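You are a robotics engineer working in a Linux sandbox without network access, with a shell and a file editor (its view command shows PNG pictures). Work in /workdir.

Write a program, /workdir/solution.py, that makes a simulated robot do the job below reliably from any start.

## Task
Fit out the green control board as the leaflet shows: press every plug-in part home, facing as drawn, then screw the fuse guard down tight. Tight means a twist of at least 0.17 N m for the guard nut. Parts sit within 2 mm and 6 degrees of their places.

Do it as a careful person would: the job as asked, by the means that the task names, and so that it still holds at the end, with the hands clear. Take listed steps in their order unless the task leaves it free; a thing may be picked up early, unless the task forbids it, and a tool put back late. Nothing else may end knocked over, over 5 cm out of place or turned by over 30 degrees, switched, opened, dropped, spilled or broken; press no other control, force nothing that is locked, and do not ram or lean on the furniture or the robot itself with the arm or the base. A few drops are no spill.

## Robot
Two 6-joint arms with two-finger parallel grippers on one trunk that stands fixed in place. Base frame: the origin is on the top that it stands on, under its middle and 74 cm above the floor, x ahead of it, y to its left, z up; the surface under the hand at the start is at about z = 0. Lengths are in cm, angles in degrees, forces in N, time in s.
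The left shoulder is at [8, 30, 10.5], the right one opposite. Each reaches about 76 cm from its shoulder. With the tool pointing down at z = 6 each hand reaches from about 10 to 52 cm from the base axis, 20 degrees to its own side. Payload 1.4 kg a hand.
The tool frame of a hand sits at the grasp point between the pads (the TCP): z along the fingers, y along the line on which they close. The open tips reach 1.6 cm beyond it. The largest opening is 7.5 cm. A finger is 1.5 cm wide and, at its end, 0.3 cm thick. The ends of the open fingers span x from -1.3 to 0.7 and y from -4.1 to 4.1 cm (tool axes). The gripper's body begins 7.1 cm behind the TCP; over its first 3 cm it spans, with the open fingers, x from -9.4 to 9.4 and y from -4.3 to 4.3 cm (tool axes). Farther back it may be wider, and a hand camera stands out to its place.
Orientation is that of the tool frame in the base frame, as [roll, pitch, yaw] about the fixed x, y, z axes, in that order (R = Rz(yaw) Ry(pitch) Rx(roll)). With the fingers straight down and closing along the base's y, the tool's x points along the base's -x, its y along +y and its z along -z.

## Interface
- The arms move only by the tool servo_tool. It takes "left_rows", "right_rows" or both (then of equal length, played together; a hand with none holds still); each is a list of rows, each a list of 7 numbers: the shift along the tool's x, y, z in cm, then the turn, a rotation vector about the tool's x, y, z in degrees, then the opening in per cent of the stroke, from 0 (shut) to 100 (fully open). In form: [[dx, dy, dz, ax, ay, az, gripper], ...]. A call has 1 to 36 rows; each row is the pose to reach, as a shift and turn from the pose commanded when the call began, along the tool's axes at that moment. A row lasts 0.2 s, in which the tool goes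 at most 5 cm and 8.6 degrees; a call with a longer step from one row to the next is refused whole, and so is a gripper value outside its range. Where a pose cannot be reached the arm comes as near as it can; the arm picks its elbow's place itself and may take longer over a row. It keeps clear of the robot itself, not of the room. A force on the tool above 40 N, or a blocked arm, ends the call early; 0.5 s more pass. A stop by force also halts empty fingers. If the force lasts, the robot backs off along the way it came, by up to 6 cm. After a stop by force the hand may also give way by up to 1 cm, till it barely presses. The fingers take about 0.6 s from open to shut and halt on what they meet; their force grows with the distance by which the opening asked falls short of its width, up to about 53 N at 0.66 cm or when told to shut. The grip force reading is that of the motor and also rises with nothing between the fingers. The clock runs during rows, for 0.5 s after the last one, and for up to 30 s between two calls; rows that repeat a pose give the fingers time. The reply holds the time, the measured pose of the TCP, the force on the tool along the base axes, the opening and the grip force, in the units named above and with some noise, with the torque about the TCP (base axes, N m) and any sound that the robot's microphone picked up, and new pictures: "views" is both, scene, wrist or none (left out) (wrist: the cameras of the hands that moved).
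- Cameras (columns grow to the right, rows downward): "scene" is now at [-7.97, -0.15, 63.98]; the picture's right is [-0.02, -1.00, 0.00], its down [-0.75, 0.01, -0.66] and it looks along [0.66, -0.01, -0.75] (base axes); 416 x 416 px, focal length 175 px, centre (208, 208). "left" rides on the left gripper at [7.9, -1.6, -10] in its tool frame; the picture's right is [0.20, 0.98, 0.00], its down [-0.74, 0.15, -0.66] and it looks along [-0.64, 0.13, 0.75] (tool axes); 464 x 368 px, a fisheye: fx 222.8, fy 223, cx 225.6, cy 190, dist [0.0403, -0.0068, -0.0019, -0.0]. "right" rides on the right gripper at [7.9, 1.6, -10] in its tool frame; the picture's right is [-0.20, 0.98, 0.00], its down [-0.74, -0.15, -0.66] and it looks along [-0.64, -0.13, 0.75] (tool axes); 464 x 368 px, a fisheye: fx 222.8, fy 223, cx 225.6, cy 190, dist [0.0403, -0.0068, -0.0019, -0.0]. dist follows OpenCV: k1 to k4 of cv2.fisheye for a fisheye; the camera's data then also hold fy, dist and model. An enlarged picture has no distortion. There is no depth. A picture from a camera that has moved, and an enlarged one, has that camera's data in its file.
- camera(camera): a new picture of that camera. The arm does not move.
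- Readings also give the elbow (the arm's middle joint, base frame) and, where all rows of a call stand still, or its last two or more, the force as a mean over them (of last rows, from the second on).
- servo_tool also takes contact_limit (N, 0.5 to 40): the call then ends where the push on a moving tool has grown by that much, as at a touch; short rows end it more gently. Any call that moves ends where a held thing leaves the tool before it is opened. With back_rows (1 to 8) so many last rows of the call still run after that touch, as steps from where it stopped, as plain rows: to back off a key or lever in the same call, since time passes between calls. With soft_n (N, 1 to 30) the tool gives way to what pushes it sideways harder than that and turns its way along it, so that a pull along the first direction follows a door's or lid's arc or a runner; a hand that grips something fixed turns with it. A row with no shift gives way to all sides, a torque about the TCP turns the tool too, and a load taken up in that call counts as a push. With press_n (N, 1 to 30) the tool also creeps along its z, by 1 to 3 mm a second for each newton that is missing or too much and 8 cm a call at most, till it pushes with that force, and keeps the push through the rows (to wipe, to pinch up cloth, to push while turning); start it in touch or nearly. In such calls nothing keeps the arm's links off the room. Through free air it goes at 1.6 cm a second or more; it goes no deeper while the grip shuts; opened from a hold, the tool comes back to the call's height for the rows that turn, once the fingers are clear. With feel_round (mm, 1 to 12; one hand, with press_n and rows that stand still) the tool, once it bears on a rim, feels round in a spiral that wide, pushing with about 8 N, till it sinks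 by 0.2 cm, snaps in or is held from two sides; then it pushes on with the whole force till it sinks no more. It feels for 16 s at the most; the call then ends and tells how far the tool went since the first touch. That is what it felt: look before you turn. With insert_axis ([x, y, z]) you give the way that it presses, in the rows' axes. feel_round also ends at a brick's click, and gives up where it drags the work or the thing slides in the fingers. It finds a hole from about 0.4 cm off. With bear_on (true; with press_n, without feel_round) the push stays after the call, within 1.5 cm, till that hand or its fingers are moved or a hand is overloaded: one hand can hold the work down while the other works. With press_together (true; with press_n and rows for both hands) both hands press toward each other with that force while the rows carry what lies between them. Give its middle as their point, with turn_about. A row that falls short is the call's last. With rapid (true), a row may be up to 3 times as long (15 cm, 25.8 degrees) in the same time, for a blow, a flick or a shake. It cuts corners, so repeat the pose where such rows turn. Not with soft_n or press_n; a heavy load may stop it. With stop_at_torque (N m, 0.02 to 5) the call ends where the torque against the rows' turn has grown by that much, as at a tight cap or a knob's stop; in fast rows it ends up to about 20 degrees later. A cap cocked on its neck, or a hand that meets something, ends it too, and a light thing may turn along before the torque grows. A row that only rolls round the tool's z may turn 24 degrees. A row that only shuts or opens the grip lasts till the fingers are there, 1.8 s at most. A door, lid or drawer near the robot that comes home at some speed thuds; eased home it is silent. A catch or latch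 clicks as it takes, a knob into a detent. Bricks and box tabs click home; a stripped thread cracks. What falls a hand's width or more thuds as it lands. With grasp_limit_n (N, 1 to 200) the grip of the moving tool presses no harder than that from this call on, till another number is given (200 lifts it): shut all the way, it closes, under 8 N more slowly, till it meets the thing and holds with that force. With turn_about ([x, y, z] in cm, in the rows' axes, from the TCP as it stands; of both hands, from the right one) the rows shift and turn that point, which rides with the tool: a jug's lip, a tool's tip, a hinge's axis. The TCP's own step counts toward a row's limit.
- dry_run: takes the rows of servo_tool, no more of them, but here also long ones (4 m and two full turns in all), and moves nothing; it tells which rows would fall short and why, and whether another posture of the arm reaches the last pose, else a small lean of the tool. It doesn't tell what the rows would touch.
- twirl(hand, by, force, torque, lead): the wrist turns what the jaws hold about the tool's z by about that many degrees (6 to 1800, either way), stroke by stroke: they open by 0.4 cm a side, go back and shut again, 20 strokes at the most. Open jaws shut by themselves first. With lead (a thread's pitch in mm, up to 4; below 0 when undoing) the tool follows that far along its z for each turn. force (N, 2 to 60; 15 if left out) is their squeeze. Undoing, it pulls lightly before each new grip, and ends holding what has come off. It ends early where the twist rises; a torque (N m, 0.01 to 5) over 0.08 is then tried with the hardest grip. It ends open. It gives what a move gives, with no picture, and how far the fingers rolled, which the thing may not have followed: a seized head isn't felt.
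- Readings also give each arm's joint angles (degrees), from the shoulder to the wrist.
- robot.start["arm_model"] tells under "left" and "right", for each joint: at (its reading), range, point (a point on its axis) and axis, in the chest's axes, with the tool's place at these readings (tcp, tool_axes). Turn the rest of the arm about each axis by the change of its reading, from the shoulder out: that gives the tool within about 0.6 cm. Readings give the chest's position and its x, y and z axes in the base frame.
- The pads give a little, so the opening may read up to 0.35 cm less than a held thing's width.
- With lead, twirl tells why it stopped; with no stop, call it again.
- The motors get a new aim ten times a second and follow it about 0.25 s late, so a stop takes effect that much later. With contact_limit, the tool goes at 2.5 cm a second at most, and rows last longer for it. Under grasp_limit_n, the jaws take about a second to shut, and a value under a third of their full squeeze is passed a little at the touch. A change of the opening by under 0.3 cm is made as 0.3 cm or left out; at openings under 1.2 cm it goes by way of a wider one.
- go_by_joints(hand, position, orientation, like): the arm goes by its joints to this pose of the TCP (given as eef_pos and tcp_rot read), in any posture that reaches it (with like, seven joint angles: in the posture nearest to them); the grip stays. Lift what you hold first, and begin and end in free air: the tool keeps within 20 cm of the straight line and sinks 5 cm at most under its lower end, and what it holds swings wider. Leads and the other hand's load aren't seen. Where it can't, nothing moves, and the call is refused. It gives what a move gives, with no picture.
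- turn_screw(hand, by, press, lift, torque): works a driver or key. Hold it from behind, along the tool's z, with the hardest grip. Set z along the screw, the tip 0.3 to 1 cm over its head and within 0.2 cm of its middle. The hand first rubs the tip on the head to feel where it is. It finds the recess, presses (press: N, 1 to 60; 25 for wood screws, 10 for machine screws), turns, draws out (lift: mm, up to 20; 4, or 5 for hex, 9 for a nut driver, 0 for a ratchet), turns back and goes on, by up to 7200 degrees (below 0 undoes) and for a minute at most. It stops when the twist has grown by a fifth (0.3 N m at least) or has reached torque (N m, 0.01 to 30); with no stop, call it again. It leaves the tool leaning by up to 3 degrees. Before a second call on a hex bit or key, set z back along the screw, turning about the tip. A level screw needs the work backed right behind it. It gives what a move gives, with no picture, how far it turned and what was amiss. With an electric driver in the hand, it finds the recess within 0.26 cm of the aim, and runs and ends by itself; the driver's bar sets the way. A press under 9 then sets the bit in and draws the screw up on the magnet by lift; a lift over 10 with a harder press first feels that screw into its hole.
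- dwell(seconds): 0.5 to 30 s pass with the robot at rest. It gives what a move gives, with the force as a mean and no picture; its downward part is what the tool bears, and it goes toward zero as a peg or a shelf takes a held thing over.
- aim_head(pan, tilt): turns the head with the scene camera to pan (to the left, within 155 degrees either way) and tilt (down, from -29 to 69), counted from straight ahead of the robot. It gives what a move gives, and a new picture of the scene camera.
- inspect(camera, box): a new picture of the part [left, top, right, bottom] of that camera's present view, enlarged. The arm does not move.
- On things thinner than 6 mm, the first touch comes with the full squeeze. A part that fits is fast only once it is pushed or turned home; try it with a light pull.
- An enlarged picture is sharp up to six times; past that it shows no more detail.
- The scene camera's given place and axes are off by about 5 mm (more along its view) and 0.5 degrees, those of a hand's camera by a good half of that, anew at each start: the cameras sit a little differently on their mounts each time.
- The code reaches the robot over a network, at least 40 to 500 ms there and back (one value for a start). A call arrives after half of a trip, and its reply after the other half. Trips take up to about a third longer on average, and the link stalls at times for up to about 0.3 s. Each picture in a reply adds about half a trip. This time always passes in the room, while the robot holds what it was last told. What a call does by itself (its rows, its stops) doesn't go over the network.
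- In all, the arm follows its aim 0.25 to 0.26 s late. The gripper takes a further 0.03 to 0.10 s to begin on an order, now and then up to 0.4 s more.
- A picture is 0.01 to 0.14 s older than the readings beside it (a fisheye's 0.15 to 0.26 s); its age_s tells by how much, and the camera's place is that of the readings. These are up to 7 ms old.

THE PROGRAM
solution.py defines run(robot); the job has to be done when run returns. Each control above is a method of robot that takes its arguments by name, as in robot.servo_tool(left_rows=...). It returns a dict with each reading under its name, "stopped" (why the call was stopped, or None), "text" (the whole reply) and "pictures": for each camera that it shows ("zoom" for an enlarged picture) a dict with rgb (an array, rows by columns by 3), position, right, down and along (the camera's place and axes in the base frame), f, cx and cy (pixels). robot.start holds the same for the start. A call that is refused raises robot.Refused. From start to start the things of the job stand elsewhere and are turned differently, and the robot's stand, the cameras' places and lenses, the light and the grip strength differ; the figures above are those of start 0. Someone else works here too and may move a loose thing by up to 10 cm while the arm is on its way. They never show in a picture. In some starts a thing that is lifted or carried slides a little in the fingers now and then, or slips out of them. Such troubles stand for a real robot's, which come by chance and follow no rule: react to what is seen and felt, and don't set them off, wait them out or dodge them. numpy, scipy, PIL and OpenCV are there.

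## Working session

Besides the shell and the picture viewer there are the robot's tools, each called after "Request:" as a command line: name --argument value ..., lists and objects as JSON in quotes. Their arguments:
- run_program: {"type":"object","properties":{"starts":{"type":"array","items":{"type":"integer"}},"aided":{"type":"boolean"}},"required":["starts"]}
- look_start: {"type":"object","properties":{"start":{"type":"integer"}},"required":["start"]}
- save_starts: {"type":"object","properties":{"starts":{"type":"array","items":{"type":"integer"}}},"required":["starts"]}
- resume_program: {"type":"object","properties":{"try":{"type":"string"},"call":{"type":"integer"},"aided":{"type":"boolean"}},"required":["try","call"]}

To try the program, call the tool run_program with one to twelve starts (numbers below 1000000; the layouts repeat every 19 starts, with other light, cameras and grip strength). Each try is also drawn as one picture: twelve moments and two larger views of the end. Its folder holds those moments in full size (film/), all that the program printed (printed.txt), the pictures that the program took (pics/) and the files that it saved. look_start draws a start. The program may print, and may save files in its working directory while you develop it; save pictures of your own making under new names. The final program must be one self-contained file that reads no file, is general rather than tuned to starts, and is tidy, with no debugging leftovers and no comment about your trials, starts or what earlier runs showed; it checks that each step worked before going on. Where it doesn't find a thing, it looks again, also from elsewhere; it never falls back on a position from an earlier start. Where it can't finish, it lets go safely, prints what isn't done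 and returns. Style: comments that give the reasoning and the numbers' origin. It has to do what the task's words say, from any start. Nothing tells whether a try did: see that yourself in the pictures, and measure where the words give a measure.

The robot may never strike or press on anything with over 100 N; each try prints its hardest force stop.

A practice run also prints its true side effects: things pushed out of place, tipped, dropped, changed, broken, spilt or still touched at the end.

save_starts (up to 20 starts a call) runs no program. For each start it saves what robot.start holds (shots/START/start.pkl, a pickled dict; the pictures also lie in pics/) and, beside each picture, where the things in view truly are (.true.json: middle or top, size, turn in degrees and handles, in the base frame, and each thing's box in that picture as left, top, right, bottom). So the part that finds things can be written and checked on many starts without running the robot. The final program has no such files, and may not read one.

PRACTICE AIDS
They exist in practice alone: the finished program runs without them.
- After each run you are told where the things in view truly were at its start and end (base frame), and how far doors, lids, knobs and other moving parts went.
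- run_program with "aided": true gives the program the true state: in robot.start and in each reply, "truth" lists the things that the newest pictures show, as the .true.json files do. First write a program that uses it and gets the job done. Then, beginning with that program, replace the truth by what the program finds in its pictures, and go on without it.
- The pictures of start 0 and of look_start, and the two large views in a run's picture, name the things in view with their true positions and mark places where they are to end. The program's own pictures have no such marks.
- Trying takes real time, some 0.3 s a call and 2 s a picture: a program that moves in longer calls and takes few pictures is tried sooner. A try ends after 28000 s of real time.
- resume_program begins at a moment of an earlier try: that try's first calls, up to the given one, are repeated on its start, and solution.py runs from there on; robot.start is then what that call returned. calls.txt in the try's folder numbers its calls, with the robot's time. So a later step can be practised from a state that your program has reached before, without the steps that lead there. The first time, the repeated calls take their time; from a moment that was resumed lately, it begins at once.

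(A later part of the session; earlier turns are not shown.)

View /workdir/runs/033_start160/film.png

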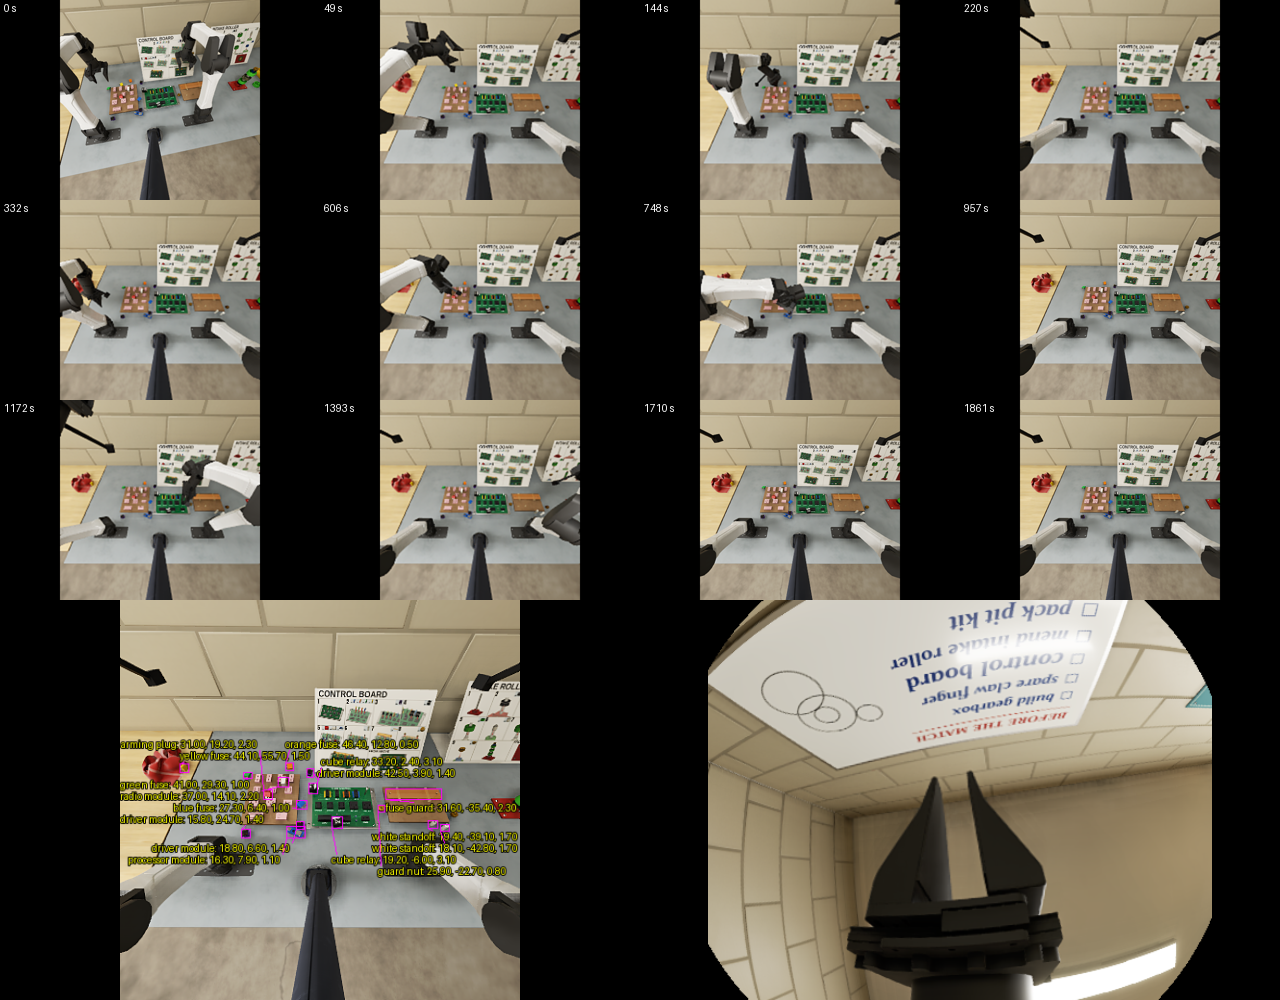

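View /workdir/tmp/ends.png

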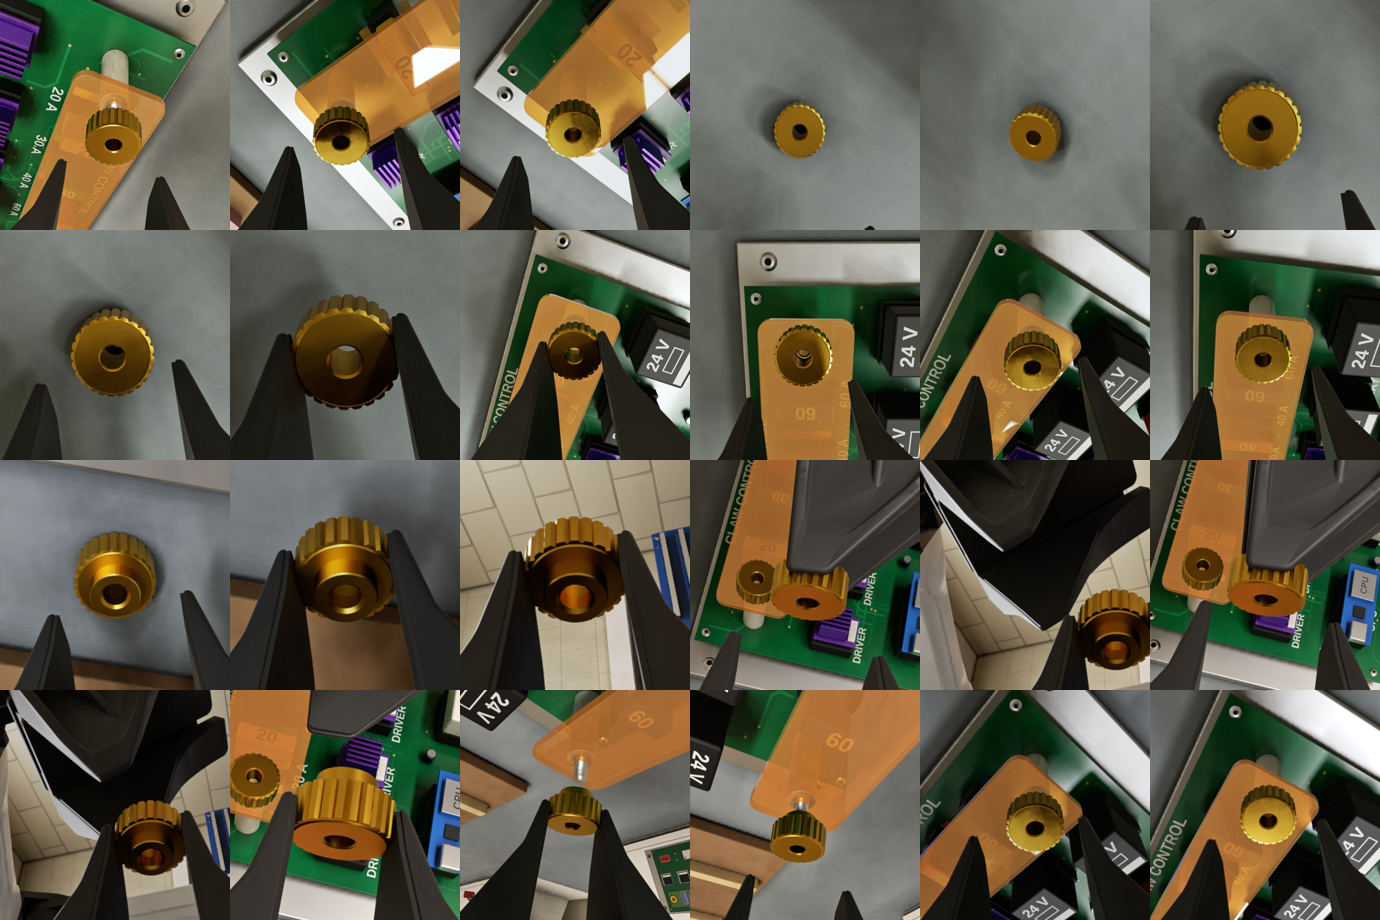

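```bash
cd /workdir; cmp solution.py final_033.py.txt && echo "identical to the version run" && rm final_033.py.txt; wc -l solution.py
```

```text
identical to the version run
3017 solution.py
```

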